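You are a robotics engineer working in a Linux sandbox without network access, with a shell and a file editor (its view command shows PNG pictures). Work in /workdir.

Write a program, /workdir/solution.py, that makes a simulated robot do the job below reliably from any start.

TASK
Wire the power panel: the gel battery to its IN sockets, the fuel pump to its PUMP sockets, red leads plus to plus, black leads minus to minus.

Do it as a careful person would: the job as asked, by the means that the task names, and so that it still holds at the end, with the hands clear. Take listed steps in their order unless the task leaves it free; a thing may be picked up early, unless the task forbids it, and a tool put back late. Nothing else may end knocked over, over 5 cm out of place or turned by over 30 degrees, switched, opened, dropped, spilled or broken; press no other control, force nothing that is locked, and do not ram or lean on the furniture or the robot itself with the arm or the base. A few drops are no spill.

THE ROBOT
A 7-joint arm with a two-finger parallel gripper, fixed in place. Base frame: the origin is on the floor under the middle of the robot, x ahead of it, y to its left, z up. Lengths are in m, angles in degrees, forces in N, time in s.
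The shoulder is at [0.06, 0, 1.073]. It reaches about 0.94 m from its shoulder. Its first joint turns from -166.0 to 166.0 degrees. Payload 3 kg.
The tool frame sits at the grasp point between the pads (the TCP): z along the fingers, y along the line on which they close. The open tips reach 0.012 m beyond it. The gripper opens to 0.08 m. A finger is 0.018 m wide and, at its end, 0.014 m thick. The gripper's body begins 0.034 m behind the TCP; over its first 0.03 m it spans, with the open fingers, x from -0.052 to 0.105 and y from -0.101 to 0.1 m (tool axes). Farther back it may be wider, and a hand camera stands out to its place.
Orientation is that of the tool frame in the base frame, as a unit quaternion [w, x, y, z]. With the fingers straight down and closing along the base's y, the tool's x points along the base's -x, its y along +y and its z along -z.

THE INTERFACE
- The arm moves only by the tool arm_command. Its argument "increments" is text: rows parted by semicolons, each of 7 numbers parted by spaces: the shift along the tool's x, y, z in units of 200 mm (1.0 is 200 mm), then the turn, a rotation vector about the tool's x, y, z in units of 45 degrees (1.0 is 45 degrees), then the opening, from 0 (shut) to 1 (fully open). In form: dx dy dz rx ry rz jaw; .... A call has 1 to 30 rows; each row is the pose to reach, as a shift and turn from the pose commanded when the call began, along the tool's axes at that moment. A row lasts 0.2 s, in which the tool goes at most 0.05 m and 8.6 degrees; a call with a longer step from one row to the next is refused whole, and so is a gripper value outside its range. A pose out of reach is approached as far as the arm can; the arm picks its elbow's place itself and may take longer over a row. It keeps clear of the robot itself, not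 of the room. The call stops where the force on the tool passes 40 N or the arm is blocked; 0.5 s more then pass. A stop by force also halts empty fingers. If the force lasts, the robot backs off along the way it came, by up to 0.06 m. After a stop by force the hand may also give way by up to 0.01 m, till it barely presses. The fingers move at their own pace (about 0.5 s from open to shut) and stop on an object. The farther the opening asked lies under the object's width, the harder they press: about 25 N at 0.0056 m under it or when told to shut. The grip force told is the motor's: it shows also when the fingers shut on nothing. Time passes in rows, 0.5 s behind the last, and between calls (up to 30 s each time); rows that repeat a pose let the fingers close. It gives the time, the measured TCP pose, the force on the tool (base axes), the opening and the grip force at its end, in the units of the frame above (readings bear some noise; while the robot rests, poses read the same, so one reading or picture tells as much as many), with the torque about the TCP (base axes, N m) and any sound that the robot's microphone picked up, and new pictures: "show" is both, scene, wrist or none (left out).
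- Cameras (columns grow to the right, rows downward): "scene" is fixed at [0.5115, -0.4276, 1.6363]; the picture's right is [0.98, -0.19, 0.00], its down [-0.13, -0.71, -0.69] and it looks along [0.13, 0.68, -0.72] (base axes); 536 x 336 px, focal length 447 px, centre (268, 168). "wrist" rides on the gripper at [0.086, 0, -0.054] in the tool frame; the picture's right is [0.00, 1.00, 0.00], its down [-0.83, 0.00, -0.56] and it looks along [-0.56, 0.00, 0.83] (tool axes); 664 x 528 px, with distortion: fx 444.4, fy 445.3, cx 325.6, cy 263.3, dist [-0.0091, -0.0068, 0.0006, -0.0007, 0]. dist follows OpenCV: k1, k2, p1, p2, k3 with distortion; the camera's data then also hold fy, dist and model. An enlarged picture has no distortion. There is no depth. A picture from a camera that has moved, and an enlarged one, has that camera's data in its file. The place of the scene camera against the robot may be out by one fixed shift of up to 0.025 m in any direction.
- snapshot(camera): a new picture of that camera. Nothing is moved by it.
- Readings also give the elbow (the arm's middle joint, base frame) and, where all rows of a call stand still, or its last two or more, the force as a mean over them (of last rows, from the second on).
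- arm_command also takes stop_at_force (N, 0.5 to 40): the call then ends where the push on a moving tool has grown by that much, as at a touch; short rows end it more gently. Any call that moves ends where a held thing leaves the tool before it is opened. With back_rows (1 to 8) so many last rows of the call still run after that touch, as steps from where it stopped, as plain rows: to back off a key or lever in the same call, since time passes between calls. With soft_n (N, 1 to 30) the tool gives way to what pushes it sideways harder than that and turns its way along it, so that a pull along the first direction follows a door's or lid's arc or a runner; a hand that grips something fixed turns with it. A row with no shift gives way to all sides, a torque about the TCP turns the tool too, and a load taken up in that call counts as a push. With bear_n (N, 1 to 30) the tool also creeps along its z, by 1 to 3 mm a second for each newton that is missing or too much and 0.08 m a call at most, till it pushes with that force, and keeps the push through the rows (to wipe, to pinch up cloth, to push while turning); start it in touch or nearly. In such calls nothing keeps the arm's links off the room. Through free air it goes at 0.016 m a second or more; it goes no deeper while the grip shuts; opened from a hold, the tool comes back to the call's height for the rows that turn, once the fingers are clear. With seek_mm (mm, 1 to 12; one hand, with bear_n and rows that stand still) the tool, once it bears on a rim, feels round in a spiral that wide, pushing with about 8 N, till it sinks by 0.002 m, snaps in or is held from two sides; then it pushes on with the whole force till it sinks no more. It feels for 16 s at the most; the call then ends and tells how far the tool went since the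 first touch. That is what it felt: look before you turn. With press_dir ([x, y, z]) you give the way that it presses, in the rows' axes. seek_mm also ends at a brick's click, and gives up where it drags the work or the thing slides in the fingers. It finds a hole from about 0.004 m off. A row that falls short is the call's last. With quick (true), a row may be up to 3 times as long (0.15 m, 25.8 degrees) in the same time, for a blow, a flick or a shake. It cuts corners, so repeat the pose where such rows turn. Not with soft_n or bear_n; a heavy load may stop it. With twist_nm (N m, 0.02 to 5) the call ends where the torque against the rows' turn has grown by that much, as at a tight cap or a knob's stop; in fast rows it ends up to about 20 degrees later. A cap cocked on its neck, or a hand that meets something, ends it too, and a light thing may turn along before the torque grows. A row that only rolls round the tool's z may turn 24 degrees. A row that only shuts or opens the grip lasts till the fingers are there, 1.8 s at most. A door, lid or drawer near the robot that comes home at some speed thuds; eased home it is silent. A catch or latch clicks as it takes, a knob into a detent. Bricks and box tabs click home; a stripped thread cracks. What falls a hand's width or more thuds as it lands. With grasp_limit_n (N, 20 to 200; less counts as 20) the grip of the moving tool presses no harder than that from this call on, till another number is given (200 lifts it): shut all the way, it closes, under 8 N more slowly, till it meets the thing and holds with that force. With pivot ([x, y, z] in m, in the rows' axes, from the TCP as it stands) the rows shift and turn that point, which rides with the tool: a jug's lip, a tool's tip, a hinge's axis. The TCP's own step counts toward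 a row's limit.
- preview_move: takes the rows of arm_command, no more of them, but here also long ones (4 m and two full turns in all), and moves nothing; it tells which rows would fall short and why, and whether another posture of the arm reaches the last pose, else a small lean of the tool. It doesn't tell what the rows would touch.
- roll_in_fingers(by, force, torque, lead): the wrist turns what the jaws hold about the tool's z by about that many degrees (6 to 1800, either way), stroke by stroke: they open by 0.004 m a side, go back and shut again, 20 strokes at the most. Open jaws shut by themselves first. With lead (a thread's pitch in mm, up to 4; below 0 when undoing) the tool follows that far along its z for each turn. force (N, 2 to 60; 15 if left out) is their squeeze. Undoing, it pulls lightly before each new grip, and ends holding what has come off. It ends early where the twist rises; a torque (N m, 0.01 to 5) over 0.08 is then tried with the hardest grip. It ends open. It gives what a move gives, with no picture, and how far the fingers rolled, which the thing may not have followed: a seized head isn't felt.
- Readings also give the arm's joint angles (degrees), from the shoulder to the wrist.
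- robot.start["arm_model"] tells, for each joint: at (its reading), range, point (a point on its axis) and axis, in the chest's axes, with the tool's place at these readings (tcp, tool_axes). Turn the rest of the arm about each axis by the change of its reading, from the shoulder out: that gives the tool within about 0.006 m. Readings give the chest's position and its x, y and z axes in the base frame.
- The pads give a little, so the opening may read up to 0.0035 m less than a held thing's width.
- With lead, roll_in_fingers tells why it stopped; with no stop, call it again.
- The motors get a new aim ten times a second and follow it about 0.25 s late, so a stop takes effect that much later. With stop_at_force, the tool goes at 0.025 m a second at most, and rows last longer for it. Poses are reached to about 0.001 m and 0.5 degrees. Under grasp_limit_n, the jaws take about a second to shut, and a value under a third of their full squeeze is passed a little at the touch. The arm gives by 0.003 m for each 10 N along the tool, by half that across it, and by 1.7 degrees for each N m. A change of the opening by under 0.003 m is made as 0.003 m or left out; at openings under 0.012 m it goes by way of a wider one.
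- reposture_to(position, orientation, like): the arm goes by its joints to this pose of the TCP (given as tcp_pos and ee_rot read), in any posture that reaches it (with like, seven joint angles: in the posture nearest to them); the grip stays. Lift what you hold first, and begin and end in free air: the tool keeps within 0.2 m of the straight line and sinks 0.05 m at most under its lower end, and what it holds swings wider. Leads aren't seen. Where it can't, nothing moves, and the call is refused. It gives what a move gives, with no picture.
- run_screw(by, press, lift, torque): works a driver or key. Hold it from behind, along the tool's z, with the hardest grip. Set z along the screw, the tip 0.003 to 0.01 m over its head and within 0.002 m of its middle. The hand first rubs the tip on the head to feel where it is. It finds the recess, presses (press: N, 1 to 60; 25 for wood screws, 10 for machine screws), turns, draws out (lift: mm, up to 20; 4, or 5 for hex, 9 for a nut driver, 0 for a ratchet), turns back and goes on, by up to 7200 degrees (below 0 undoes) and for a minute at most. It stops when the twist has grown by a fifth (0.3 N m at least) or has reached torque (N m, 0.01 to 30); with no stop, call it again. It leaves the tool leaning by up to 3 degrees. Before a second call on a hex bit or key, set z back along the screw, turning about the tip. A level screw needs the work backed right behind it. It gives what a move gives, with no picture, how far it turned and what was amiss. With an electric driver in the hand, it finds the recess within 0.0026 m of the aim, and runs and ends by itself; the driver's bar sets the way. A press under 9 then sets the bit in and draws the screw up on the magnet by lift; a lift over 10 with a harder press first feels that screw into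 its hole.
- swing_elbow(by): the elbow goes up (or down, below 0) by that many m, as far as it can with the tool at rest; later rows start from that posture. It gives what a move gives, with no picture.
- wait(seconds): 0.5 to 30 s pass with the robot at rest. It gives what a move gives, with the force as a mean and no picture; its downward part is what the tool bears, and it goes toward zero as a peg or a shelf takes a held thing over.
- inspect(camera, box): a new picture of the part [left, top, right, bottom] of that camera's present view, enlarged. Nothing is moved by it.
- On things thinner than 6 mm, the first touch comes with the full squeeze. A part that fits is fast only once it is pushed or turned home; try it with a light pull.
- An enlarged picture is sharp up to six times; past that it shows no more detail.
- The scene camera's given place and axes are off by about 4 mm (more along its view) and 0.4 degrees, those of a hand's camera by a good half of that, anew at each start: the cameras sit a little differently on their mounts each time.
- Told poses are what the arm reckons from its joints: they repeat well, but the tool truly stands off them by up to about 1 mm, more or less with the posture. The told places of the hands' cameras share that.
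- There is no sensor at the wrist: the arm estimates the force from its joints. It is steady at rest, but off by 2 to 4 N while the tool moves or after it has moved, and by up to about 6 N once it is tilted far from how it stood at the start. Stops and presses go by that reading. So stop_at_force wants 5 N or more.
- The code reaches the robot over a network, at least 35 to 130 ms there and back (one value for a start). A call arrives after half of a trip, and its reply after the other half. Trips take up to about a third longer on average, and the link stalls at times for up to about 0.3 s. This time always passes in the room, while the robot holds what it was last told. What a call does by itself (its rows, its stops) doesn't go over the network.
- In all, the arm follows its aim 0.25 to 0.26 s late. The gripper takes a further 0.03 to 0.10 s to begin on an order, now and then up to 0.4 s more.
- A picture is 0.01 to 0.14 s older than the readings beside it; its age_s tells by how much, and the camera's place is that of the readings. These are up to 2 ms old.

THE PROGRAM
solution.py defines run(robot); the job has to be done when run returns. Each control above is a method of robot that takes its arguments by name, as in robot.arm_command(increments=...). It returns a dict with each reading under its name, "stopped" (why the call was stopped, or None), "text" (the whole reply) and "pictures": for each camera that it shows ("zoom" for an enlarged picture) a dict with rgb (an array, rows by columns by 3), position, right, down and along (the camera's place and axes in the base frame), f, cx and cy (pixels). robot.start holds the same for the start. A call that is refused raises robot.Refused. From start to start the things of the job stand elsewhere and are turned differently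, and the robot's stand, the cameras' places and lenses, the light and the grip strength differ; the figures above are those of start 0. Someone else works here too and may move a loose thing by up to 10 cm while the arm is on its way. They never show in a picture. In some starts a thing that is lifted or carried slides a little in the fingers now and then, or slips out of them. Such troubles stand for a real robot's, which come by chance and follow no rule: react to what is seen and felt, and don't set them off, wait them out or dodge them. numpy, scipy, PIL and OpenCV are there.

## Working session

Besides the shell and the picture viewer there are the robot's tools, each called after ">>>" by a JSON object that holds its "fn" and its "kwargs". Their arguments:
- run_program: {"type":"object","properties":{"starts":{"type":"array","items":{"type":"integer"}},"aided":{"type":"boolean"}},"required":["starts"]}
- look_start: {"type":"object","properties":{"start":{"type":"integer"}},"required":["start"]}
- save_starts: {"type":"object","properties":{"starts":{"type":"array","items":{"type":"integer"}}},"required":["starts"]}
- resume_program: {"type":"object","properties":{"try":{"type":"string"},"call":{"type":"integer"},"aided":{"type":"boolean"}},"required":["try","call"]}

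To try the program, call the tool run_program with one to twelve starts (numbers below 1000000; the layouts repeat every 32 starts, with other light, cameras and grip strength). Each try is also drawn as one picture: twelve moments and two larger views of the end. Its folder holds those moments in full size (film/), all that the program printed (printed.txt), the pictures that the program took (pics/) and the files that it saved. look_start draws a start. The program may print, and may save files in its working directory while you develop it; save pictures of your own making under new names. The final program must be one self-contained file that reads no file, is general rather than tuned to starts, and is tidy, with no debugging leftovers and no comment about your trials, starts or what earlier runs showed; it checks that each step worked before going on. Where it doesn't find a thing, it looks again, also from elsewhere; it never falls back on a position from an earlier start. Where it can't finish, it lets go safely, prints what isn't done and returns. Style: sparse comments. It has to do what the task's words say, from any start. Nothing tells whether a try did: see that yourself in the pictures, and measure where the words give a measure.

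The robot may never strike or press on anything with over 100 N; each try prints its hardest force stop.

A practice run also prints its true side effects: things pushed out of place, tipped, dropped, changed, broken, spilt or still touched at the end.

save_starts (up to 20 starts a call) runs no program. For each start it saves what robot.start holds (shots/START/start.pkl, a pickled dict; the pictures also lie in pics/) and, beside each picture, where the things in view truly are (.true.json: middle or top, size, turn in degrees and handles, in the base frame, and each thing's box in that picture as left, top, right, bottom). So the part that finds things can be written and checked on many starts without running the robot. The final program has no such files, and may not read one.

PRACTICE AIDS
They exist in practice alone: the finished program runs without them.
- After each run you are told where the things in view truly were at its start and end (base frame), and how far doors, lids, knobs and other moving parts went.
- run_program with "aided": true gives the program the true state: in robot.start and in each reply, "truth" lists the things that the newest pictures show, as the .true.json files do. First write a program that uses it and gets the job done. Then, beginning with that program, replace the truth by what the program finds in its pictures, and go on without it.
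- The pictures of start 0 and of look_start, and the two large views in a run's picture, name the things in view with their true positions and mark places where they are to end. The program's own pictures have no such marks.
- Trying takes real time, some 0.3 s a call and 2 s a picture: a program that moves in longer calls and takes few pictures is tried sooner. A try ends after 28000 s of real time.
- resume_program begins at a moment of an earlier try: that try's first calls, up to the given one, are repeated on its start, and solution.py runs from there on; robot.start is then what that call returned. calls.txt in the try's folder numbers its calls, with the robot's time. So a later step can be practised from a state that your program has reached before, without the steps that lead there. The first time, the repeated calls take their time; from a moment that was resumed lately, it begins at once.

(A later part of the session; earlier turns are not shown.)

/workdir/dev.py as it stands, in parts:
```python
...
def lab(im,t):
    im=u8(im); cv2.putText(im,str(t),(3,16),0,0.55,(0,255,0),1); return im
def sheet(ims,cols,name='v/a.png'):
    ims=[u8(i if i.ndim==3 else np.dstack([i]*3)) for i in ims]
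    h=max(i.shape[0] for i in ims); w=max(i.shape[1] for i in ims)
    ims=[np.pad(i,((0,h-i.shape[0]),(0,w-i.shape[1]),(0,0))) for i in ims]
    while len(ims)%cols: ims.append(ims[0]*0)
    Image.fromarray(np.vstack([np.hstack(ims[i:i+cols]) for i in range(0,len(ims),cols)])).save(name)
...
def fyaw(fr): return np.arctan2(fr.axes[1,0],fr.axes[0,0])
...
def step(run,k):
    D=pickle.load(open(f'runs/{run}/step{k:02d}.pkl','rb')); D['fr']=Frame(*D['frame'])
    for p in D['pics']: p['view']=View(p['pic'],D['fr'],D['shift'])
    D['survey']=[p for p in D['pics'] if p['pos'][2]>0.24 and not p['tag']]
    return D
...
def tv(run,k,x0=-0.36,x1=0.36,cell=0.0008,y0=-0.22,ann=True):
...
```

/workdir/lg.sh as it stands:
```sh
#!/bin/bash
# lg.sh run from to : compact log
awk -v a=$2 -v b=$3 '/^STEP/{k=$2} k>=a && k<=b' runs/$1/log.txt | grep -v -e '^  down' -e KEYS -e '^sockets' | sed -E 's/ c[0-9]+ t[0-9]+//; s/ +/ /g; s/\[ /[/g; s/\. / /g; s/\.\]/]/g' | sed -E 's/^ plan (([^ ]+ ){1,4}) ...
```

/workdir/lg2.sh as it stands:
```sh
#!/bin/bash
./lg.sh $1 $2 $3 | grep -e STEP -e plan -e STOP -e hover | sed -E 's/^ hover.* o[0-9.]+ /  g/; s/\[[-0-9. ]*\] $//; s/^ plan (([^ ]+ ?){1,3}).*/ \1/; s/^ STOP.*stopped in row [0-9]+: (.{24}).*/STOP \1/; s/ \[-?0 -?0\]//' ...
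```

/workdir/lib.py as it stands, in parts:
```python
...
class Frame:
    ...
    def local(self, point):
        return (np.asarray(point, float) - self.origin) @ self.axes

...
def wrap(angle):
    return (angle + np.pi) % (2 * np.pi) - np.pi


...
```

```bash
cd /workdir; ./lg.sh 011_start34 3 4; ./lg.sh 011_start40 1 1;./lg.sh 011_start41 6 6; ./lg.sh 011_start38 10 12; ./lg.sh 011_start51 15 17; ./lg.sh 011_start37 8 8;  ./lg.sh 011_start48 9 9; grep -h KEYS runs/011_start34/log.txt
```

```text
STEP 3 c71 -295,-77,-26 -184,-132,-26 (1.00) | -130,-69,0 -6,-81,1 (0.94) | in-5 174,-95,-2 (1.00) | 219,-65,-21 282,-62,10 (0.95) {}
 plan b3L! b3R! b1R! b1L! 
 hover [203.5 -109.5 100.5] F [-1 -1 1] o22.0 0 [0 0] 0.54 [-3 -0.9 1.6] 
 shut [212.1 -79.3 16.5] F [-0 -0 -0] o11.0 
 ready [128.6 -41.8 57.6] F [-1 -0 0] o11.0 
 press [129.1 -25.4 58.7] F [-0 -2 -1] o11.0 it sank and bears again, or 
 press [129.4 -25.2 58.8] F [-7 -31 4] o11.0 
 laid [219.7 -76.3 18.3] F [-2 -0 0] o11.0 
STEP 4 c95 -295,-77,-26 -184,-132,-26 (1.00) | -129,-68,0 -6,-80,-2 (0.95) | in-4 173,-95,-2 (1.00) | 221,-61,-2 283,-65,33 (0.95) {}
 plan b3L! b3R! b1R! b1L! 
 hover [214.2 -110.1 98.1] F [-1 -1 0] o25.1 2 [0 0] 0.53 [-2 -0.8 -1 ] 
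 shut [219.3 -76.5 16.4] F [-1 -0 1] o11.0 
 ready [128.6 -41.3 57.5] F [-0 -0 0] o11.0 
 press [128.7 -20.3 57.9] F [0 -1 0] o11.0 heard: snap it sank and bears again, or 
STEP 1 c37 in-5 -122,-119,-24 (0.99) | -173,-77,-13 -51,-107,-11 (0.92) | -18,-51,-6 105,-63,-6 (1.00) | 218,-61,-2 342,-58,1 (0.95) {'0/1': -1}
 plan r0R! r2L@2 r2R@16 r2L! 
 hover [-141.1 -160.2 99 ] F [-0 -0 0] o21.7 0 [0 0] 0.78 [0.4 -0.6 1.1] 
 shut [-128.1 -133.1 17 ] F [-1 1 -0] o11.0 
 ready [-93.8 -41.2 59 ] F [0 -0 -2] o11.0 
 press [-94.5 -24.8 59.8] F [-0 -2 0] o11.0 it sank and bears again, or 
 press [-94.4 -24.6 60 ] F [-2 -27 5] o11.0 
 laid [-119.8 -76.3 17.3] F [-0 -0 -2] o11.0 
STEP 6 c126 -237,-64,-22 -183,-148,-3 (1.00) | -164,-88,9 in-4 (0.92) | in-5 148,-52,24 (1.00) | 201,-61,-1 in-4 (0.92) {}
 plan b3L! r2R! b1L! r0R! 
 hover [200.7 -107.5 100.2] F [-1 1 2] o22.2 0 [0 0] 0.59 [-1 -0.7 1.6] 
 shut [199.2 -76.4 16.2] F [-0 0 3] o10.9 
 ready [128.7 -41.6 57.7] F [-0 1 3] o10.9 
 press [129 -23.1 58.7] F [-1 -1 2] o10.9 it sank and bears again, or 
 press [129.1 -22.9 58.9] F [-5 -29 7] o10.9 
 laid [199.9 -76.5 17.7] F [0 1 3] o10.9 
STEP 10 c218 in-5 in-5 (0.96) | in-5 in-4 (0.81) | in-5 176,-37,25 (0.97) | in-4 in-4 (0.80) {'1/0': 1, '3/2': 1}
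 plan r2R! cost 
 hover [186.9 -81.5 100.5] F [-0 1 1] o28.2 6 [0 0] 0.64 [0.3 -1.1 -4.8] 
 shut [181.6 -50.4 16.7] F [1 -1 2] o11.5 
 ready [230.8 -41.6 58.4] F [0 -1 2] o11.2 
 press [232.1 -26.8 66.3] F [-6 -8 -5] o11.2 
 press [233 -22.9 70.7] F [-10 -28 5] o11.5 
 laid [240.6 -75.7 22.2] F [-2 -4 10] o11.5 
STEP 11 c242 in-5 in-5 (0.97) | in-5 in-4 (0.79) | in-6 239,-67,13 (1.00) | in-4 in-4 (0.80) {'1/0': 1, '3/2': 1}
 plan r2R! cost 
 hover [306.8 -148.4 101.1] F [-1 -0 0] o21.8 0 [57.6 -36 ] 0.72 [0.3 0.3 -1.4] 
 shut [242.3 -80.9 16.9] F [-1 -0 2] o11.2 
 ready [230.9 -41.4 58.6] F [-1 -0 0] o11.2 
 press [231.2 -22.7 59.7] F [-1 -2 0] o11.2 it sank and bears again, or 
 press [231.4 -22.4 59.7] F [-8 -30 5] o11.2 
 laid [240.1 -76.3 18.3] F [-1 0 3] o11.2 
STEP 12 c266 in-5 in-5 (0.97) | in-5 in-4 (0.81) | in-6 239,-64,13 (1.00) | in-4 in-4 (0.82) {'1/0': 1, '3/2': 1}
 plan r2R! cost 
 hover [295.7 -155 99.2] F [-1 -0 1] o24.3 2 [51.7 -44 ] 0.71 [0.7 1.1 -0.9] 
 shut [242.8 -78.1 16.1] F [-2 -2 2] o11.2 
 ready [231.1 -40.9 57.6] F [-1 -2 0] o11.2 
 press [231.4 -23.4 58.6] F [-0 -4 1] o11.2 it sank and bears again, or 
 press [231.7 -23.3 58.6] F [-8 -30 6] o11.2 
 laid [240.8 -75.9 17.9] F [-0 0 2] o11.2 
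STEP 15 c288 in-6 in-6 (0.98) | -145,-43,-26 in-6 (0.91) | in-6 in-6 (0.97) | in-6 in-6 (0.88) {'0/1': -1, '3/2': 1}
 plan b1L! cost 
 hover [-160 -86.1 100 ] F [-1 -2 1] o25.4 4 [0 0] 0.44 [-1 -1.6 12 ] 
 shut [-151.6 -56.6 17.2] F [-1 -2 0] o11.3 
 ready [-186.2 -41.9 60.1] F [-1 -2 0] o11.3 
 press [-187.8 -30.4 64.6] F [-1 -3 -0] o11.3 it sank and bears again, or 
 press [-188.2 -29.5 64.7] F [5 -30 6] o11.3 
 laid [-139.9 -75.7 17.5] F [-0 -1 1] o11.3 
STEP 16 c312 in-6 in-6 (0.98) | -139,-57,-19 in-6 (0.92) | in-6 in-6 (0.97) | in-6 in-6 (0.88) {'0/1': -1, '3/2': 1}
 plan b1L! cost 
 hover [-150.2 -102 101 ] F [-1 -1 0] o24.2 4 [0 0] 0.47 [-1.5 -2.3 15.1] 
 shut [-145.2 -72 16 ] F [-0 -1 1] o11.3 
 ready [-186 -41.1 58.5] F [-0 -1 1] o11.3 
 press [-189 -30.4 63.2] F [-1 -3 -0] o11.3 it sank and bears again, or 
 press [-189.1 -29.6 63.3] F [4 -30 6] o11.3 
 laid [-140.5 -76 18.1] F [-1 -2 2] o11.3 
STEP 17 c336 in-6 in-6 (0.99) | -138,-67,-4 in-6 (0.81) | in-6 in-6 (0.97) | in-6 in-5 (0.87) {'0/1': -1, '3/2': 1}
 plan b1L! cost 
 hover [-153.9 -149.8 98.8] F [-0 -1 0] o21.8 0 [-14.2 -35.2] 0.51 [-2 1 -1.7] 
 shut [-141.3 -81.3 16.9] F [-0 -2 3] o10.9 
 ready [-187.2 -41.5 59.6] F [-0 -2 1] o10.9 
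 press [-188.4 -31.7 59.9] F [-1 -3 -0] o10.9 it sank and bears again, or 
 press [-188.8 -31.5 59.9] F [4 -29 4] o10.9 
 laid [-200.3 -76.3 17.2] F [-0 -2 0] o10.9 
STEP 8 c184 -303,-68,-3 -180,-76,-4 (1.00) | -123,-109,-6 -42,-64,12 (0.98) | in-6 198,-62,-1 (1.00) | 159,-142,26 in-5 (0.86) {'2/3': -1}
 in socket [265.5 -19.9 58.3] F [-4 -2 1] o11.3 
 ready [265.5 -19.9 58.3] F [-4 -2 1] o11.3 
 press [265.8 -19 59.1] F [-9 -8 -2] o11.3 
 press [265.9 -16.9 58.8] F [-16 -30 2] o11.3 
 HEARD 192 ['heard: pop']
STEP 9 c177 -300,-62,-8 -223,-89,13 (1.00) | in-6 -63,-61,-8 (0.90) | 10,-57,34 160,-60,-2 (0.98) | in-4 280,-61,-30 (0.95) {'3/2': 1}
 plan b3R! b1R! r0R@-16 r0L! 
 hover [265 -105.5 98.3] F [1 -1 -1] o27.8 8 [0 0] 0.61 [0.6 0.5 0 ] 
 shut [273 -73.9 16.5] F [-0 -1 2] o11.1 
 ready [264.8 -41.6 59.4] F [0 -1 0] o11.1 
 press [264.9 -24.1 59.3] F [-1 -3 -1] o11.1 it sank and bears again, or 
 press [265.3 -23.9 59.4] F [-9 -30 4] o11.1 
 laid [240.7 -76.7 17.9] F [1 -1 1] o11.1 
  KEYS snap
```

```bash
cd /workdir && grep -n "^GRIP_BACK\|^GRIP_HEIGHT" src_009/*.py runs/010_start0/*.py 2>/dev/null; cat > t3.py <<'E'
from dev import *
import sys
ims=[]
for s,k in eval(sys.argv[1]):
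    D=step(f'011_start{s}',k+1)
    for p in D['pics']:
        if p['tag']: ims.append(lab(cv2.resize(p['pic']['rgb'][::-1,::-1],(300,240)),f"{s}/{k} {p['tag']}"))
    while len(ims)%3: ims.append(ims[0]*0)
sheet(ims,6)
E
python t3.py "[(34,3),(34,4),(40,1),(41,6),(38,11),(38,10),(51,17),(48,9)]"
```

```text
src_009/g_plan.py:4:GRIP_BACK, GRIP_HEIGHT, CORD_GRIP_HEIGHT, FINGER = 0.013, 0.0165, 0.0148, 0.014
runs/010_start0/solution.py:547:GRIP_BACK, GRIP_HEIGHT, CORD_GRIP_HEIGHT, FINGER = 0.0145, 0.0165, 0.0145, 0.014
```

View /workdir/v/a.png

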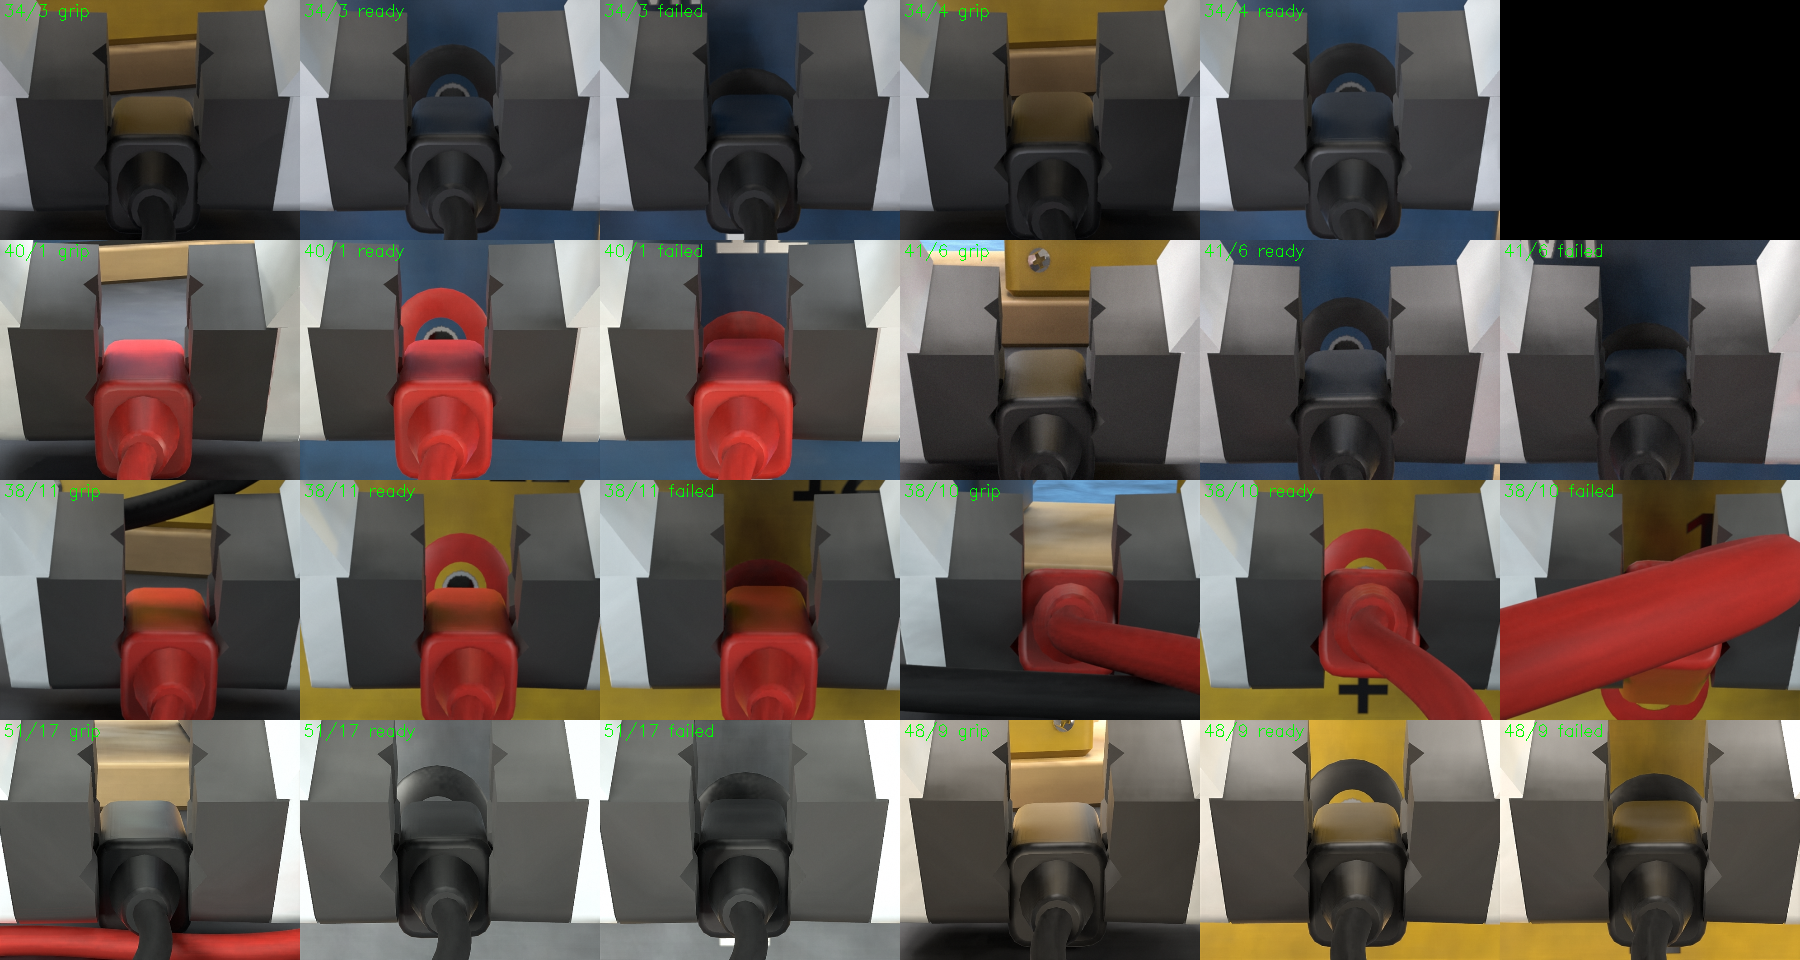

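```bash
cd /workdir && sed -n '/^OPEN_GAP/,/^import pickle/p' runs/010_start0/solution.py | diff - src/n_job.py | head -120
```

```text
0a1,2
> 
> 
65c67
<                 found.append((score + 0.2, np.array([x, pose[1] if score > 0.3 else SEATED_Y, 0, SOCKET_HEIGHT])))
---
>                 found.append((score + 0.2 + 0.6 * self.snapped[p], np.array([x, pose[1] if score > 0.3 else SEATED_Y, 0, SOCKET_HEIGHT])))
144c146
<             self.snapped[p] = "snap" in arm.reply["text"].partition("heard")[2]
---
>             self.snapped[p] = "snap" in str(arm.reply.get("heard"))
155,156c157
<     def reseat(self, p, plug):
<         """Push home a plug that sticks loosely in its socket."""
---
>     def grip_in_socket(self, plug):
160,164c161,172
<         if not arm.move(pos, **GENTLY):
<             arm.move(pos + OFF_SOCKET, step=0.03)
<             return
<         arm.move(gap=0)
<         if not (self.holds_plug() and self.press_home(p)):
---
>         if arm.move(pos, **GENTLY):
>             arm.move(gap=0)
>             self.note("in socket")
>             if self.holds_plug():
>                 return True
>         arm.move(gap=RELEASE_GAP)
>         arm.move(pos + OFF_SOCKET, step=0.03)
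>         return False
> 
>     def reseat(self, plug):
>         """Push home a plug that sticks loosely in its socket."""
>         if self.grip_in_socket(plug) and not self.press_home(socket_of(plug)):
167,169c175,188
<     def earlier_grips(self, p, plug):
<         """The grips that were tried before on a plug at this same place."""
<         return [choice for kind, place, choice in self.tried if kind == p % 4 and np.linalg.norm(place - plug[:2]) < 0.012]
---
>     def unplug(self, plug, goal, points):
>         """Draw a plug out of its socket and lay it down at a spot."""
>         arm = self.arm
>         if self.grip_in_socket(plug):
>             self.snapped[socket_of(plug)] = False
>             arm.move([arm.pos[0], LAY_Y + 0.008, arm.pos[2]], step=0.004)
>             self.note("drawn")
>             there = body_grips(goal)
>             if not (arm.move([arm.pos[0], LAY_Y, CARRY_HEIGHT], **GENTLY) and self.lay(there, way_in(there, goal, points))):
>                 self.lay_down_here()
> 
>     def earlier_tries(self, p, plug):
>         """The grips and goals that were tried before on a plug at this same place."""
>         return [attempt for kind, place, attempt in self.tried if kind == p % 4 and np.linalg.norm(place - plug[:2]) < 0.012]
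172,176c191,198
<         """Move a loose plug to a spot or into its socket, as far as that goes without force."""
<         arm, plug = self.arm, planner.places[p, 0]
<         earlier = self.earlier_grips(p, plug)
<         choice = planner.best_grip(p, is_in(goal), 0.6 * np.bincount(earlier, minlength=planner.grips.shape[1]))
<         self.tried.append((p % 4, plug[:2], choice))
---
>         """Move a plug to a spot or into its socket, as far as that goes without force."""
>         arm, plug = self.arm, planner.plugs[p]
>         others = np.delete(planner.points, p // 2, 0).reshape(-1, 4)
>         if is_in(plug):
>             self.unplug(plug, goal, others)
>             return
>         first_try, choice = not self.earlier_tries(p, plug), planner.best_grip(p, is_in(goal))
>         self.tried.append((p % 4, plug[:2], (choice, goal)))
184c206
<         elif not earlier:
---
>         elif first_try:
186c208
<         on_body = grip[3] == GRIP_HEIGHT
---
>         on_body = grip[3] > CORD_GRIP_HEIGHT
200c222
<             if self.lay(there, way_in(there, goal, np.delete(planner.points, p // 2, 0).reshape(-1, 4))):
---
>             if self.lay(there, way_in(there, goal, others)):
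215,216c237,246
<             self.snapped &= is_in(plugs) & (plugs[:, 1] > SEATED_Y - 0.003)
<             if self.snapped.all():
---
>             sockets = {p: socket_of(plugs[p]) for p in np.flatnonzero(is_in(plugs))}
>             self.snapped &= np.isin(np.arange(8), [socket for p, socket in sockets.items() if plugs[p, 1] > SEATED_Y - 0.003])
>             astray = [p for p, socket in sockets.items() if socket != p]
>             unsure = [p for p, socket in sockets.items() if not self.snapped[socket]]
>             if astray:
>                 plug = plugs[astray[0]]
>                 self.unplug(plug, np.array([plug[0], LAY_Y, 0, PLUG_HALF_WIDTH]), np.zeros((0, 4)))
>             elif unsure:
>                 self.reseat(plugs[unsure[0]])
>             elif self.snapped.all():
218,227c248,254
<             unsure = np.flatnonzero(is_in(plugs) & ~self.snapped)
<             if len(unsure):
<                 self.reseat(unsure[0], plugs[unsure[0]])
<                 continue
<             planner = Planner(leads)
<             plan = planner.plan(np.array([1.2 * max(len(self.earlier_grips(p, plugs[p])) - 1, 0) for p in range(8)]))
<             self.planned(plan)
<             if not plan:
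<                 return "no way was found to move the leads"
<             self.move_plug(planner, *plan[0])
---
>             else:
>                 planner = Planner(leads, [self.earlier_tries(p, plugs[p]) for p in range(8)])
>                 plan = planner.plan()
>                 self.planned(plan, planner)
>                 if not plan:
>                     return "no way was found to move the leads"
>                 self.move_plug(planner, *plan[0])
229,231d255
< 
< 
< import pickle,re,os
```

```bash
cd /workdir && cat > t4.py <<'E'
import re,glob,sys,numpy as np
for f in sorted(glob.glob(f'runs/{sys.argv[1]}_start*/log.txt')):
    L=open(f).read().split('\n'); out=[]
    num=lambda l:[float(v) for v in re.findall(r'-?[\d.]+',re.search(r'\[(.*?)\]',l).group(1))]
    for i,l in enumerate(L):
        if l.startswith('  ready'):
            nx=[m for m in L[i+1:i+4] if m.startswith('  press')][0]
            r,p=num(l),num(nx); out.append(f"{'' if 'snap' in nx else '*'}{p[0]-r[0]:+.1f}/{p[2]-r[2]:+.1f}/{p[1]:.0f}")
    print(f.split('/')[1][4:],' '.join(out[:14]))
E
python t4.py 010; python t4.py 011
```

```text
start0 +0.7/+0.4/-20 -0.4/+0.5/-20 -0.9/-0.9/-18 +0.2/+1.3/-19 -1.0/-1.4/-20 -0.1/+2.5/-20 *-0.6/-0.1/-24 +0.5/+0.2/-21
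start16 -0.8/+1.1/-21 -0.2/+1.0/-20 -0.3/+0.5/-20 +0.8/+1.1/-21
start18 +0.0/+1.3/-19 -0.8/+0.8/-20 -0.3/+1.0/-20 +0.2/+1.2/-20 +0.8/+1.0/-20 +0.2/+1.4/-20 +0.3/+1.3/-21 -0.1/+0.5/-19
start19 +0.4/-0.8/-19 -0.1/+1.0/-19 -0.8/+0.2/-20 -0.2/-0.8/-22
start20 +0.1/-0.2/-20
start22 +0.5/+1.6/-20 +1.3/+0.7/-20 +0.6/+0.7/-20 +0.6/+0.2/-20 +0.3/+0.1/-20 +0.5/+0.1/-20 +1.1/-0.3/-21 +0.1/+1.2/-19
start23 -1.0/+2.5/-20 -0.9/+1.3/-20 +0.2/+1.2/-20 +0.0/+1.3/-21 *-0.3/+1.9/-18 -1.6/+0.9/-22 -0.1/+1.8/-20 *-0.9/-0.1/-31 +0.7/+1.5/-21 -1.4/+1.9/-20
start24 +0.8/+0.2/-20 +0.6/+0.4/-19 -0.1/-0.4/-18 +0.1/+0.7/-20 +0.2/+0.5/-20 +0.2/+0.5/-21 -0.1/+0.8/-20 +0.5/-0.4/-18
start25 +0.6/+0.3/-17 -0.3/+1.3/-20 *+0.5/+1.0/-24 +0.7/+1.6/-17 +0.3/-0.2/-20 +0.0/-0.2/-20 -0.7/-1.1/-19 +0.6/+0.1/-20 -0.5/+1.4/-21
start27 +0.4/+0.9/-19 +0.2/+0.7/-20 *-0.8/+0.8/-23 -0.8/+0.6/-21 -0.3/+0.2/-19 +0.4/+1.0/-20 +0.5/+1.3/-20 -0.1/+0.6/-20
start3 -0.6/+0.6/-20 -0.3/+0.5/-19 +0.2/+0.2/-21
start7 +0.2/+0.8/-19 +0.6/+0.7/-21 +0.2/+1.8/-20 +1.6/+0.7/-21 +0.1/+0.4/-19 *+0.5/+1.0/-26 +0.5/+0.8/-21 +0.9/+1.2/-21
start33 +0.4/+1.6/-20 -0.7/+0.1/-20 -0.2/+1.5/-20 +0.2/+0.4/-19 +0.4/+0.1/-20 +0.4/+0.8/-19 *+1.1/+13.9/-27 *+0.6/+3.6/-34 +0.1/+0.4/-19 +0.1/+0.8/-19 *+0.2/+0.9/-24 -0.8/-0.8/-21
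start34 +0.1/+1.0/-19 *+0.5/+1.1/-25 +0.1/+0.4/-20 +0.3/-1.0/-22 -0.4/+1.2/-20 +0.1/+0.3/-20 +0.6/+1.6/-20 -0.2/+1.6/-20 -0.4/+0.7/-20
start35 -0.7/+0.7/-20 -0.5/-0.4/-19 +0.3/+0.6/-21
start36 -0.4/+0.3/-19 -0.6/-0.8/-20 -0.5/+0.8/-20 -0.3/-0.1/-20 -0.4/+0.0/-20 -0.4/+0.2/-20 -1.3/+0.7/-19 -0.3/+0.8/-20
start37 +1.1/-0.6/-19 +0.1/+0.4/-20 *+0.3/+0.8/-19 -0.1/+0.4/-20 +0.2/-0.3/-20 +0.9/-0.3/-18 -0.6/+0.5/-18 +0.7/+0.2/-22 +0.3/-0.7/-20 +0.0/+0.6/-20
start38 +0.0/+1.1/-19 +0.7/+1.4/-20 -0.4/+1.5/-20 +0.4/+0.5/-20 -0.2/+0.1/-21 -0.3/+1.2/-20 -0.9/+0.8/-19 *+1.3/+7.9/-27 *+0.3/+1.1/-23 *+0.3/+1.0/-23 +0.5/+0.7/-18
start40 -0.7/+0.4/-20 *-0.7/+0.8/-25 -1.3/+1.5/-20 +0.4/+1.7/-21 -0.4/-0.1/-22 +1.1/+1.0/-21 +0.5/+1.8/-21 +0.1/+1.2/-20 -1.3/+1.2/-19
start41 +0.1/+0.7/-19 -0.2/+0.2/-21 +0.3/+0.4/-20 *+0.3/+1.0/-23 +0.4/+1.2/-20 +0.4/+0.0/-18 -0.1/+1.0/-20 +0.4/+1.2/-20 +0.1/+1.2/-20
start48 -0.6/+1.6/-17 +0.2/+0.3/-21 *+0.1/-0.1/-24 -0.3/+0.1/-19 -0.1/+0.3/-18 +0.4/+1.5/-20 -0.2/+1.4/-18 -0.1/+0.7/-20 +0.1/+0.7/-17
start51 -2.0/+0.7/-20 -1.1/-0.1/-20 -1.6/-0.3/-20 -1.5/-0.4/-20 -2.6/-1.3/-22 -1.3/-0.1/-20 -1.9/+0.9/-21 *-1.6/+4.5/-30 *-3.0/+4.7/-30 *-1.2/+0.3/-32 *-2.1/+2.7/-29 *+0.1/+6.2/-32 *-1.1/+4.6/-31 *-2.0/+4.4/-31
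start52 -0.4/+1.7/-20 +0.1/+1.2/-19 -0.1/+0.9/-18 +0.4/-0.4/-19 +0.3/-0.2/-19 +0.0/+0.9/-20 -0.4/+1.0/-20 -0.1/+1.3/-18
start55 -0.1/+1.7/-20 +0.7/+0.6/-19 +0.2/+1.8/-24 *-1.5/+3.2/-28
```

```bash
cd /workdir && cat > t5.py <<'E'
from dev import *
import sys
np.set_printoptions(precision=1,suppress=True)
first=True
for run in sorted(glob.glob('runs/011_start*')):
    run=run[5:]
    for k in range(1,30):
        try: D=step(run,k)
        except FileNotFoundError: break
        tags={p['tag']:p for p in D['pics'] if p['tag']}
        if 'ready' not in tags: continue
        out=''
        for t in ('grip','ready','failed'):
            if t in tags:
                p=tags[t]; T=[q for q in p['truth'] if 'plug' in q['name']]
                if not T: continue
                q=min(T,key=lambda q:np.linalg.norm(D['fr'].local(q['centre'])-p['pos']))
                if first: print(q); first=False
                c=D['fr'].local(q['centre'])
                out+=f" {t} {(c-p['pos'])*1000} y{np.degrees(wrap(np.radians(q['yaw'])-fyaw(D['fr']))):.1f} t{q['tilt']:.1f}" if t!='grip' else f" grip t{q['tilt']:.1f}"
        if 'failed' in tags or run in('011_start34','011_start40'): print(run[9:],k-1,out)
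E
python t5.py; grep sockets runs/011_start51/log.txt;  ./lg.sh 011_start37 6 7
```

```text
{'name': 'red plug', 'centre': [0.344, 0.444, 0.826], 'size': [0.012, 0.012, 0.042], 'yaw': -21.0, 'tilt': 90, 'foot_top_z': [0.82, 0.832]}
33 15  grip t72.0 ready [ -0.4  16.  -10.4] y-1.0 t72.0 failed [ -1.5   9.3 -16.3] y2.0 t43.0
33 16  grip t80.0 ready [ 0.1 19.  -9.2] y1.0 t80.0 failed [ -0.3  19.2 -10.1] y1.0 t78.0
33 19  grip t90.0 ready [ -0.2  17.5 -11.3] y0.0 t90.0 failed [  0.1  17.1 -12.2] y0.0 t89.0
34 1  grip t91.0 ready [  0.7  15.  -10.9] y-0.1 t91.0
34 3  grip t88.0 ready [ 0.8 16.6 -9.6] y-0.1 t88.0 failed [ 0.  15.6 -9.8] y0.9 t87.0
34 4  grip t91.0 ready [ 0.8 16.1 -9.5] y-0.1 t91.0
34 5  grip t91.0 ready [ 0.4 17.3 -9.1] y-1.1 t91.0
34 6  grip t90.0 ready [  0.4  14.6 -10.9] y-0.1 t90.0
34 7  grip t90.0 ready [  1.2  16.5 -10.1] y-0.1 t91.0
34 9  grip t90.0 ready [  0.3  15.7 -10.6] y-0.1 t90.0
34 10  grip t90.0 ready [ 0.9 15.1 -9.8] y-0.1 t90.0
34 11  grip t90.0 ready [ 0.9 16.  -9.5] y-0.1 t90.0
37 8  ready [ -0.6  15.8 -10.6] y1.0 t90.0 failed [ -0.3  12.  -11.1] y2.0 t89.0
38 10  grip t73.0 ready [  0.1  12.6 -10.6] y0.1 t73.0 failed [ -0.6   9.4 -13.9] y2.1 t56.0
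38 11  grip t88.0 ready [  0.1  13.8 -11.8] y0.1 t88.0 failed [ -0.5  13.2 -11.9] y1.1 t87.0
38 12  grip t87.0 ready [ -0.2  14.7 -10.8] y0.1 t87.0 failed [ -0.8  14.1 -10.8] y0.1 t87.0
40 0  grip t92.0 ready [ -0.3  14.3 -11. ] y1.0 t91.0
40 1  grip t88.0 ready [ -0.2  13.1 -11.5] y-0.0 t88.0 failed [ -0.3  12.7 -11.5] y1.0 t86.0
40 2  grip t90.0 ready [  0.3  14.3 -10.7] y-0.0 t90.0
40 6  grip t90.0 ready [ -0.7  15.3 -11. ] y-0.0 t90.0
40 7  grip t91.0 ready [-0.1 16.1 -9.9] y-1.0 t91.0
40 8  grip t90.0 ready [ -0.3  14.7 -10.9] y-0.0 t90.0
40 9  grip t91.0 ready [  0.4  15.3 -10.2] y-0.0 t91.0
40 10  grip t90.0 ready [  0.4  14.3 -10.5] y-0.0 t90.0
40 11  grip t91.0 ready [  0.4  13.8 -10. ] y-0.0 t90.0
41 6  grip t89.0 ready [ -0.1  15.  -10.2] y-0.0 t89.0 failed [  0.1  14.  -10.4] y1.0 t87.0
48 9  grip t89.0 ready [  0.5  18.6 -10.8] y-0.6 t88.0 failed [ -0.8  18.6 -10.8] y1.4 t87.0
51 15  grip t72.0 ready [ 1.5 15.6 -9.3] y-0.1 t73.0 failed [ 1.5 15.3 -9.9] y-0.1 t69.0
51 16  grip t72.0 ready [ 2.  15.6 -7.7] y-0.1 t72.0 failed [ 2.4 15.3 -8.5] y-2.1 t69.0
51 17  grip t89.0 ready [  1.8  24.4 -10.8] y0.9 t88.0 failed [  2.7  23.6 -11.1] y-1.1 t87.0
51 18  grip t81.0 ready [  2.2  14.9 -10.3] y-0.1 t82.0 failed [  2.4  12.8 -12.1] y-0.1 t72.0
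51 19  grip t76.0 ready [ 2.2 18.1 -7.5] y-1.1 t76.0 failed [  1.3  15.3 -12.4] y1.9 t57.0
51 20  grip t73.0 ready [ 1.5 15.9 -9.1] y0.9 t73.0 failed [ 1.5 15.6 -9.9] y-0.1 t69.0
51 21  grip t76.0 ready [ 1.8 16.9 -8.9] y0.9 t76.0 failed [ 1.9 16.4 -9.8] y-1.1 t72.0
51 22  grip t76.0 ready [  2.2  19.3 -10. ] y-0.1 t76.0 failed [  2.8  18.7 -11.4] y-2.1 t73.0
51 23  grip t73.0 ready [ 1.8 16.8 -9.8] y-1.1 t73.0 failed [  2.5  15.9 -10.4] y-1.1 t69.0
55 16  grip t80.0 ready [ 0.4 12.9 -9.6] y-83.0 t80.0 failed [  0.4  12.4 -10.3] y-85.0 t77.0
sockets [-0.6  0.8 -0.3  0.6 -0.6  0.8 -0.3  0.6 -0.2  0.4 -0.5  0.1 -0.   0.5 -0.3  0.2]
STEP 6 c138 -303,-68,-3 -180,-77,-4 (1.00) | -122,-108,3 -4,-193,-81 (0.46) | in-6 198,-62,-2 (0.99) | -122,-147,-5 2,-99,4 (0.82) {'3/1': 1}
 plan b3L@-8 r2R@24 b3R@4 b3L@-2 
 hover [-125.7 -192.5 100.7] F [-0 1 1] o21.7 1 [0 0] 0.39 [1.9 4 -0.7] 
 shut [-121.9 -160.1 19.9] F [-1 0 2] o0.0 
STEP 7 c159 -303,-68,-3 -180,-76,-3 (1.00) | -123,-147,-8 2,-99,5 (0.81) | in-5 199,-62,-2 (1.00) | -122,-109,4 7,-138,14 (0.81) {'1/3': 1, '3/1': 1}
 plan b1R@-4 r0R@-24 b1L@-18 r2R! 
 hover [5.8 -144.3 99.5] F [-2 1 1] o21.5 1 [0 0] 0.68 [0.8 0 -1.3] 
 shut [3.5 -113.8 19.7] F [-1 1 0] o11.3 
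 laid [-40.1 -77.3 20.3] F [-1 1 0] o11.3 
```

```bash
cd /workdir && ./lg2.sh 011_start55 0 24; ./lg2.sh 011_start35 0 24
```

```text
0 -336,-95,17 -218,-58,17 | -156,-68,-24 -43,-118,-23 | 30,-70,-7 137,-98,-3 | 93,-93,2 216,-79,5 {0/1: -1, 1/0: -1, 3/2: 1} b1R@-4 b1L@-10 r0L@-30 g0 0.64 
1 -336,-95,26 -219,-61,30 | -154,-61,-14 -40,-62,-2 | 31,-70,-8 137,-98,-4 | 93,-93,2 216,-79,3 {0/1: -1, 1/0: -1, 3/2: 1} b3L! b1L@-10 r0L@-30 g0 0.66 
2 -336,-95,26 -219,-62,32 | -154,-61,-14 -40,-61,0 | 30,-71,-7 137,-98,-4 | in 216,-78,-1 {0/1: -1, 1/0: -1, 3/2: 1} b3R! r2L@8 r2R! g0 0.65 
3 -336,-95,26 -219,-62,30 | -154,-61,-17 -39,-62,-2 | 31,-71,-8 137,-98,-5 | in in {0/1: -1, 1/0: -1, 3/2: 1} b1L@-10 r0L@-30 r0R@-16 g0 0.71 
4 -315,-98,52 -186,-71,48 | -100,-62,-17 -39,-66,17 | 31,-70,-8 137,-98,-3 | in in {0/1: -1, 1/0: -1, 3/2: 1} r0L@-32 r0R@-16 b1L! g0 0.77 
5 -320,-62,4 -190,-53,6 | -127,-77,-39 -39,-67,-10 | 31,-71,-8 137,-98,-3 | in in {3/2: 1} r0R@-24 b1L! r0R@-16 g0 0.78 
6 -322,-65,-18 -239,-61,4 | -205,-71,-21 -46,-67,-41 | 31,-71,-8 137,-98,-4 | in in {0/1: -1, 1/0: -1, 3/2: 1} r0L@-38 r2L@8 r2R! g0 0.77 
7 -381,-62,8 -239,-61,1 | -205,-71,-22 -46,-67,-41 | 31,-71,-8 137,-98,-3 | in in {3/2: 1} b1L@-18 b1L! r0L@-32 g18 0.68 
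8 -377,-62,33 -210,-61,2 | -165,-78,-32 -50,-70,-39 | 31,-71,-8 136,-98,-4 | in in {0/1: -1, 1/0: -1, 3/2: 1} b1R@-4 b1L@-10 r0L@-30 g0 0.69 
9 -360,-73,49 -204,-63,27 | -150,-58,10 -38,-62,-3 | 30,-71,-7 137,-98,-4 | in in {3/2: 1} r0L@-26 r0R@-10 r0L! g2 0.75 
10 -259,-61,-6 -202,-62,37 | -150,-59,-4 -40,-61,-12 | 30,-70,-7 136,-98,-2 | in in {0/1: -1, 1/0: -1, 3/2: 1} r0L@-28 b1L@-10 r0R@-16 g0 0.78 
11 -280,-62,-3 -203,-61,26 | -150,-59,-3 -40,-61,-12 | 31,-71,-8 136,-98,-3 | in in {3/2: 1} r0L@-32 r2L@8 r2R! g0 0.78 
12 -320,-61,3 -205,-60,14 | -149,-59,-5 -40,-62,-15 | 31,-71,-8 136,-98,-3 | in in {3/2: 1} r0R@-24 b1L! r0R@-16 g0 0.77 
13 -321,-64,-15 -240,-62,6 | -167,-74,-32 -47,-62,-47 | 31,-71,-8 137,-98,-3 | in in {0/1: -1, 1/0: -1, 3/2: 1} b1R! b1L! r0R@-16 g8 0.69 
14 -321,-64,8 -230,-65,36 | -151,-53,-11 in | 30,-70,-7 137,-98,-3 | in in {3/2: 1} r0R@-24 b1L! r0R@-16 g0 0.77 
15 -319,-66,11 -243,-65,34 | -159,-46,-9 in | 31,-71,-8 137,-98,-4 | in in {3/2: 1} r0R@-24 b1L! r0R@-16 g0 0.76 
16 -319,-66,13 -242,-65,31 | -165,-47,-3 in | 31,-70,-8 137,-98,-3 | in in {3/2: 1} b1L! r0L@-32 r0R@-16 g0 0.67 
17 -318,-66,17 -211,-65,19 | -156,-75,-169 in | 31,-71,-8 137,-98,-4 | in in {3/2: 1} r0R@-24 b1L@-16 b1L! g2 0.77 
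18 -318,-67,12 -241,-61,29 | -160,-65,-180 in | 30,-71,-7 137,-98,-3 | in in {3/2: 1} b1L@-14 r0L@-32 b1L! g2 0.42 
19 -318,-67,15 -233,-60,30 | -120,-102,-89 in | 30,-71,-7 137,-98,-3 | in in {3/2: 1} r0R@-20 r0R@-24 b1L@-16 g2 0.78 
20 -318,-68,15 -199,-62,-4 | -152,-125,-77 in | 31,-71,-8 137,-98,-3 | in in {0/1: -1, 1/0: -1, 3/2: 1} b1L@-10 r0R@-16 b1L! g1 [-28.9 17.8] 0.00 
21 -318,-68,15 -199,-62,-4 | -152,-125,-71 in | 31,-71,-8 137,-98,-3 | in in {3/2: 1} r0L@-32 r0R@-16 r0L! g2 0.77 
22 -320,-60,6 -200,-61,-1 | -109,-107,-68 in | 31,-71,-8 137,-98,-3 | in in {3/2: 1} r0R@-20 r0R@-24 b1L@-16 g4 0.69 
23 -318,-60,15 -200,-64,3 | -107,-110,-67 in | 31,-71,-8 137,-98,-4 | in in {3/2: 1} r0R@-16 r0R@-24 b1L@-16 g6 0.75 


0 -344,-143,9 -221,-123,9 | -21,-73,-4 103,-82,-4 | 18,-78,4 142,-71,3 | 198,-132,33 303,-65,32 {1/2: 1, 2/1: 2} r2L@6 r2R@22 r2L@16 g0 0.79 
1 -344,-143,9 -221,-123,9 | -20,-72,0 103,-82,1 | 60,-64,-14 142,-71,7 | 198,-132,33 303,-65,32 {1/2: 1, 2/1: 2} r2R@22 r2L@16 b1R@4 g0 0.79 
2 -344,-143,9 -221,-123,9 | -16,-77,40 108,-74,42 | 64,-64,20 221,-61,-2 | 201,-136,34 303,-65,32 {1/2: 1, 2/1: 2, 2/3: -1} r2L@16 b1L@-4 b1R@2 g0 0.79 
3 -344,-143,9 -221,-123,9 | -13,-78,43 108,-74,41 | 164,-63,-31 221,-61,-2 | 198,-132,33 302,-65,32 {1/2: 1, 2/1: 1, 3/2: 1} r0L@-30 r0R@-14 r0L! g0 0.69 
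4 -297,-54,-12 -222,-122,3 | -13,-78,43 108,-74,39 | 164,-63,-32 221,-61,-2 | 199,-132,33 303,-65,32 {1/2: 1, 2/1: 1, 3/2: 1} r0R@-14 r0L! r0R! g0 0.78 
5 -297,-55,29 -139,-62,0 | -13,-78,43 108,-74,39 | 164,-63,-32 221,-61,-2 | 198,-132,33 303,-65,32 {1/2: 1, 2/1: 1, 3/2: 1} r0L! r0R! b3R@36 g0 0.78 
6 in -139,-62,4 | -13,-78,43 108,-73,39 | 164,-63,-32 221,-61,-2 | 198,-132,33 302,-65,32 {1/2: 1, 2/1: 1, 3/2: 1} r0R! b3R@36 b3L@28 g0 0.78 
7 in in | -13,-78,43 108,-74,39 | 164,-62,-32 221,-61,-2 | 198,-132,32 302,-65,32 {1/2: 1, 2/1: 1, 3/2: 1} r2L@6 r2L@18 b1L@-4 g0 0.80 
8 in in | -12,-79,31 107,-70,35 | 60,-62,17 220,-64,-7 | 199,-132,33 303,-65,32 {1/2: 1, 2/1: 2, 3/2: 1} r2L@16 b1L@-4 b1R@0 g2 0.69 
9 in in | -10,-79,37 107,-71,36 | 163,-68,-38 221,-65,-4 | 199,-132,32 303,-65,32 {1/2: 1, 2/1: 1, 3/2: 1} b3R@34 b3L@28 r2R! g0 0.62 
10 in in | -11,-79,36 107,-71,35 | 163,-67,-38 220,-64,-4 | 199,-131,37 340,-61,6 {1/2: 1, 2/1: 1, 3/2: 1} b3L@28 r2R! b1L@-4 g1 0.61 STOP the force on the tool ch 
11 in in | -11,-79,36 107,-71,36 | 162,-68,-38 220,-65,-4 | 281,-60,-3 343,-63,32 {1/2: 1, 2/1: 1} r2R@24 b1L@-4 r2L@18 g0 0.80 
12 in in | -6,-83,45 109,-70,48 | 165,-66,-36 240,-61,-4 | 281,-60,-4 342,-63,32 {1/2: 1, 2/1: 1} r2L@6 r2L@18 b1L@-4 g4 0.64 
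13 in in | -7,-84,3 100,-59,13 | 61,-60,8 225,-63,-40 | 281,-61,-3 343,-63,32 {1/2: 1, 2/1: 2} r2L@16 b1L@-4 b1R@0 g4 0.56 
14 in in | -4,-83,26 106,-61,25 | 162,-66,-28 226,-63,-10 | 281,-60,-4 343,-63,32 {1/2: 1, 2/1: 1} r2R! b1L@-4 r2L@16 g2 0.79 
15 in in | -3,-84,40 110,-58,47 | 165,-58,-22 in | 281,-60,-3 343,-63,31 {} r2L@18 b1L@-6 b1R@-2 g2 0.62 
16 in in | -1,-84,47 113,-59,54 | 182,-57,-27 in | 281,-60,-3 343,-63,32 {} r2L@18 b1R@6 b1L@-4 g0 0.32 
17 in in | -2,-85,45 114,-60,53 | 184,-61,-28 in | 281,-61,-4 343,-63,32 {} r2L@18 b1R@8 b1L@-4 g4 0.66 
18 in in | -1,-83,48 114,-60,53 | 182,-57,-25 in | 281,-61,-3 343,-63,32 {} r2L@18 b1R@6 b1L@-4 g8 0.30 
19 in in | -1,-83,48 115,-60,52 | 183,-62,-27 in | 281,-61,-4 343,-63,32 {} b1R@10 b1L@-4 b1R@0 g23 [24.9 -41 ] 0.54 
20 in in | 48,-100,23 177,-132,-82 | 168,-71,-22 in | 281,-61,-4 342,-63,32 {1/2: -1} b1L@2 b1R@10 b1L@-4 g0 0.62 
21 in in | 19,-62,19 172,-120,-107 | 164,-62,-29 in | 281,-60,-3 343,-63,32 {1/2: -2, 2/1: -1} b1L@0 b1R@12 r2L@6 g0 0.66 
22 in in | -0,-61,23 173,-118,-104 | 163,-56,-35 in | 281,-61,-3 342,-63,32 {1/2: -1} r2L@18 r2L@14 b1R@6 g8 0.63 
23 in in | 30,-73,36 196,-110,-82 | 181,-63,-19 in | 281,-60,-4 342,-63,32 {1/2: -1} b1R@10 b1L@-4 b1R@0 g24 [11 -59] 0.35 STOP the force on the tool ch 
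```

```bash
cd /workdir && python -c "
from dev import *
sheet([tv('011_start55',k,-0.42,0.06,0.0009) for k in (0,1,4,5,6,7,8,9,10,13,14,16)],3)"; python -c "
from dev import *
sheet([tv('011_start35',k,-0.1,0.38,0.0009) for k in (0,1,2,3,8,9,13,14,15,16,19,20)],3,'v/b.png')"
```

```text
(no output)
```

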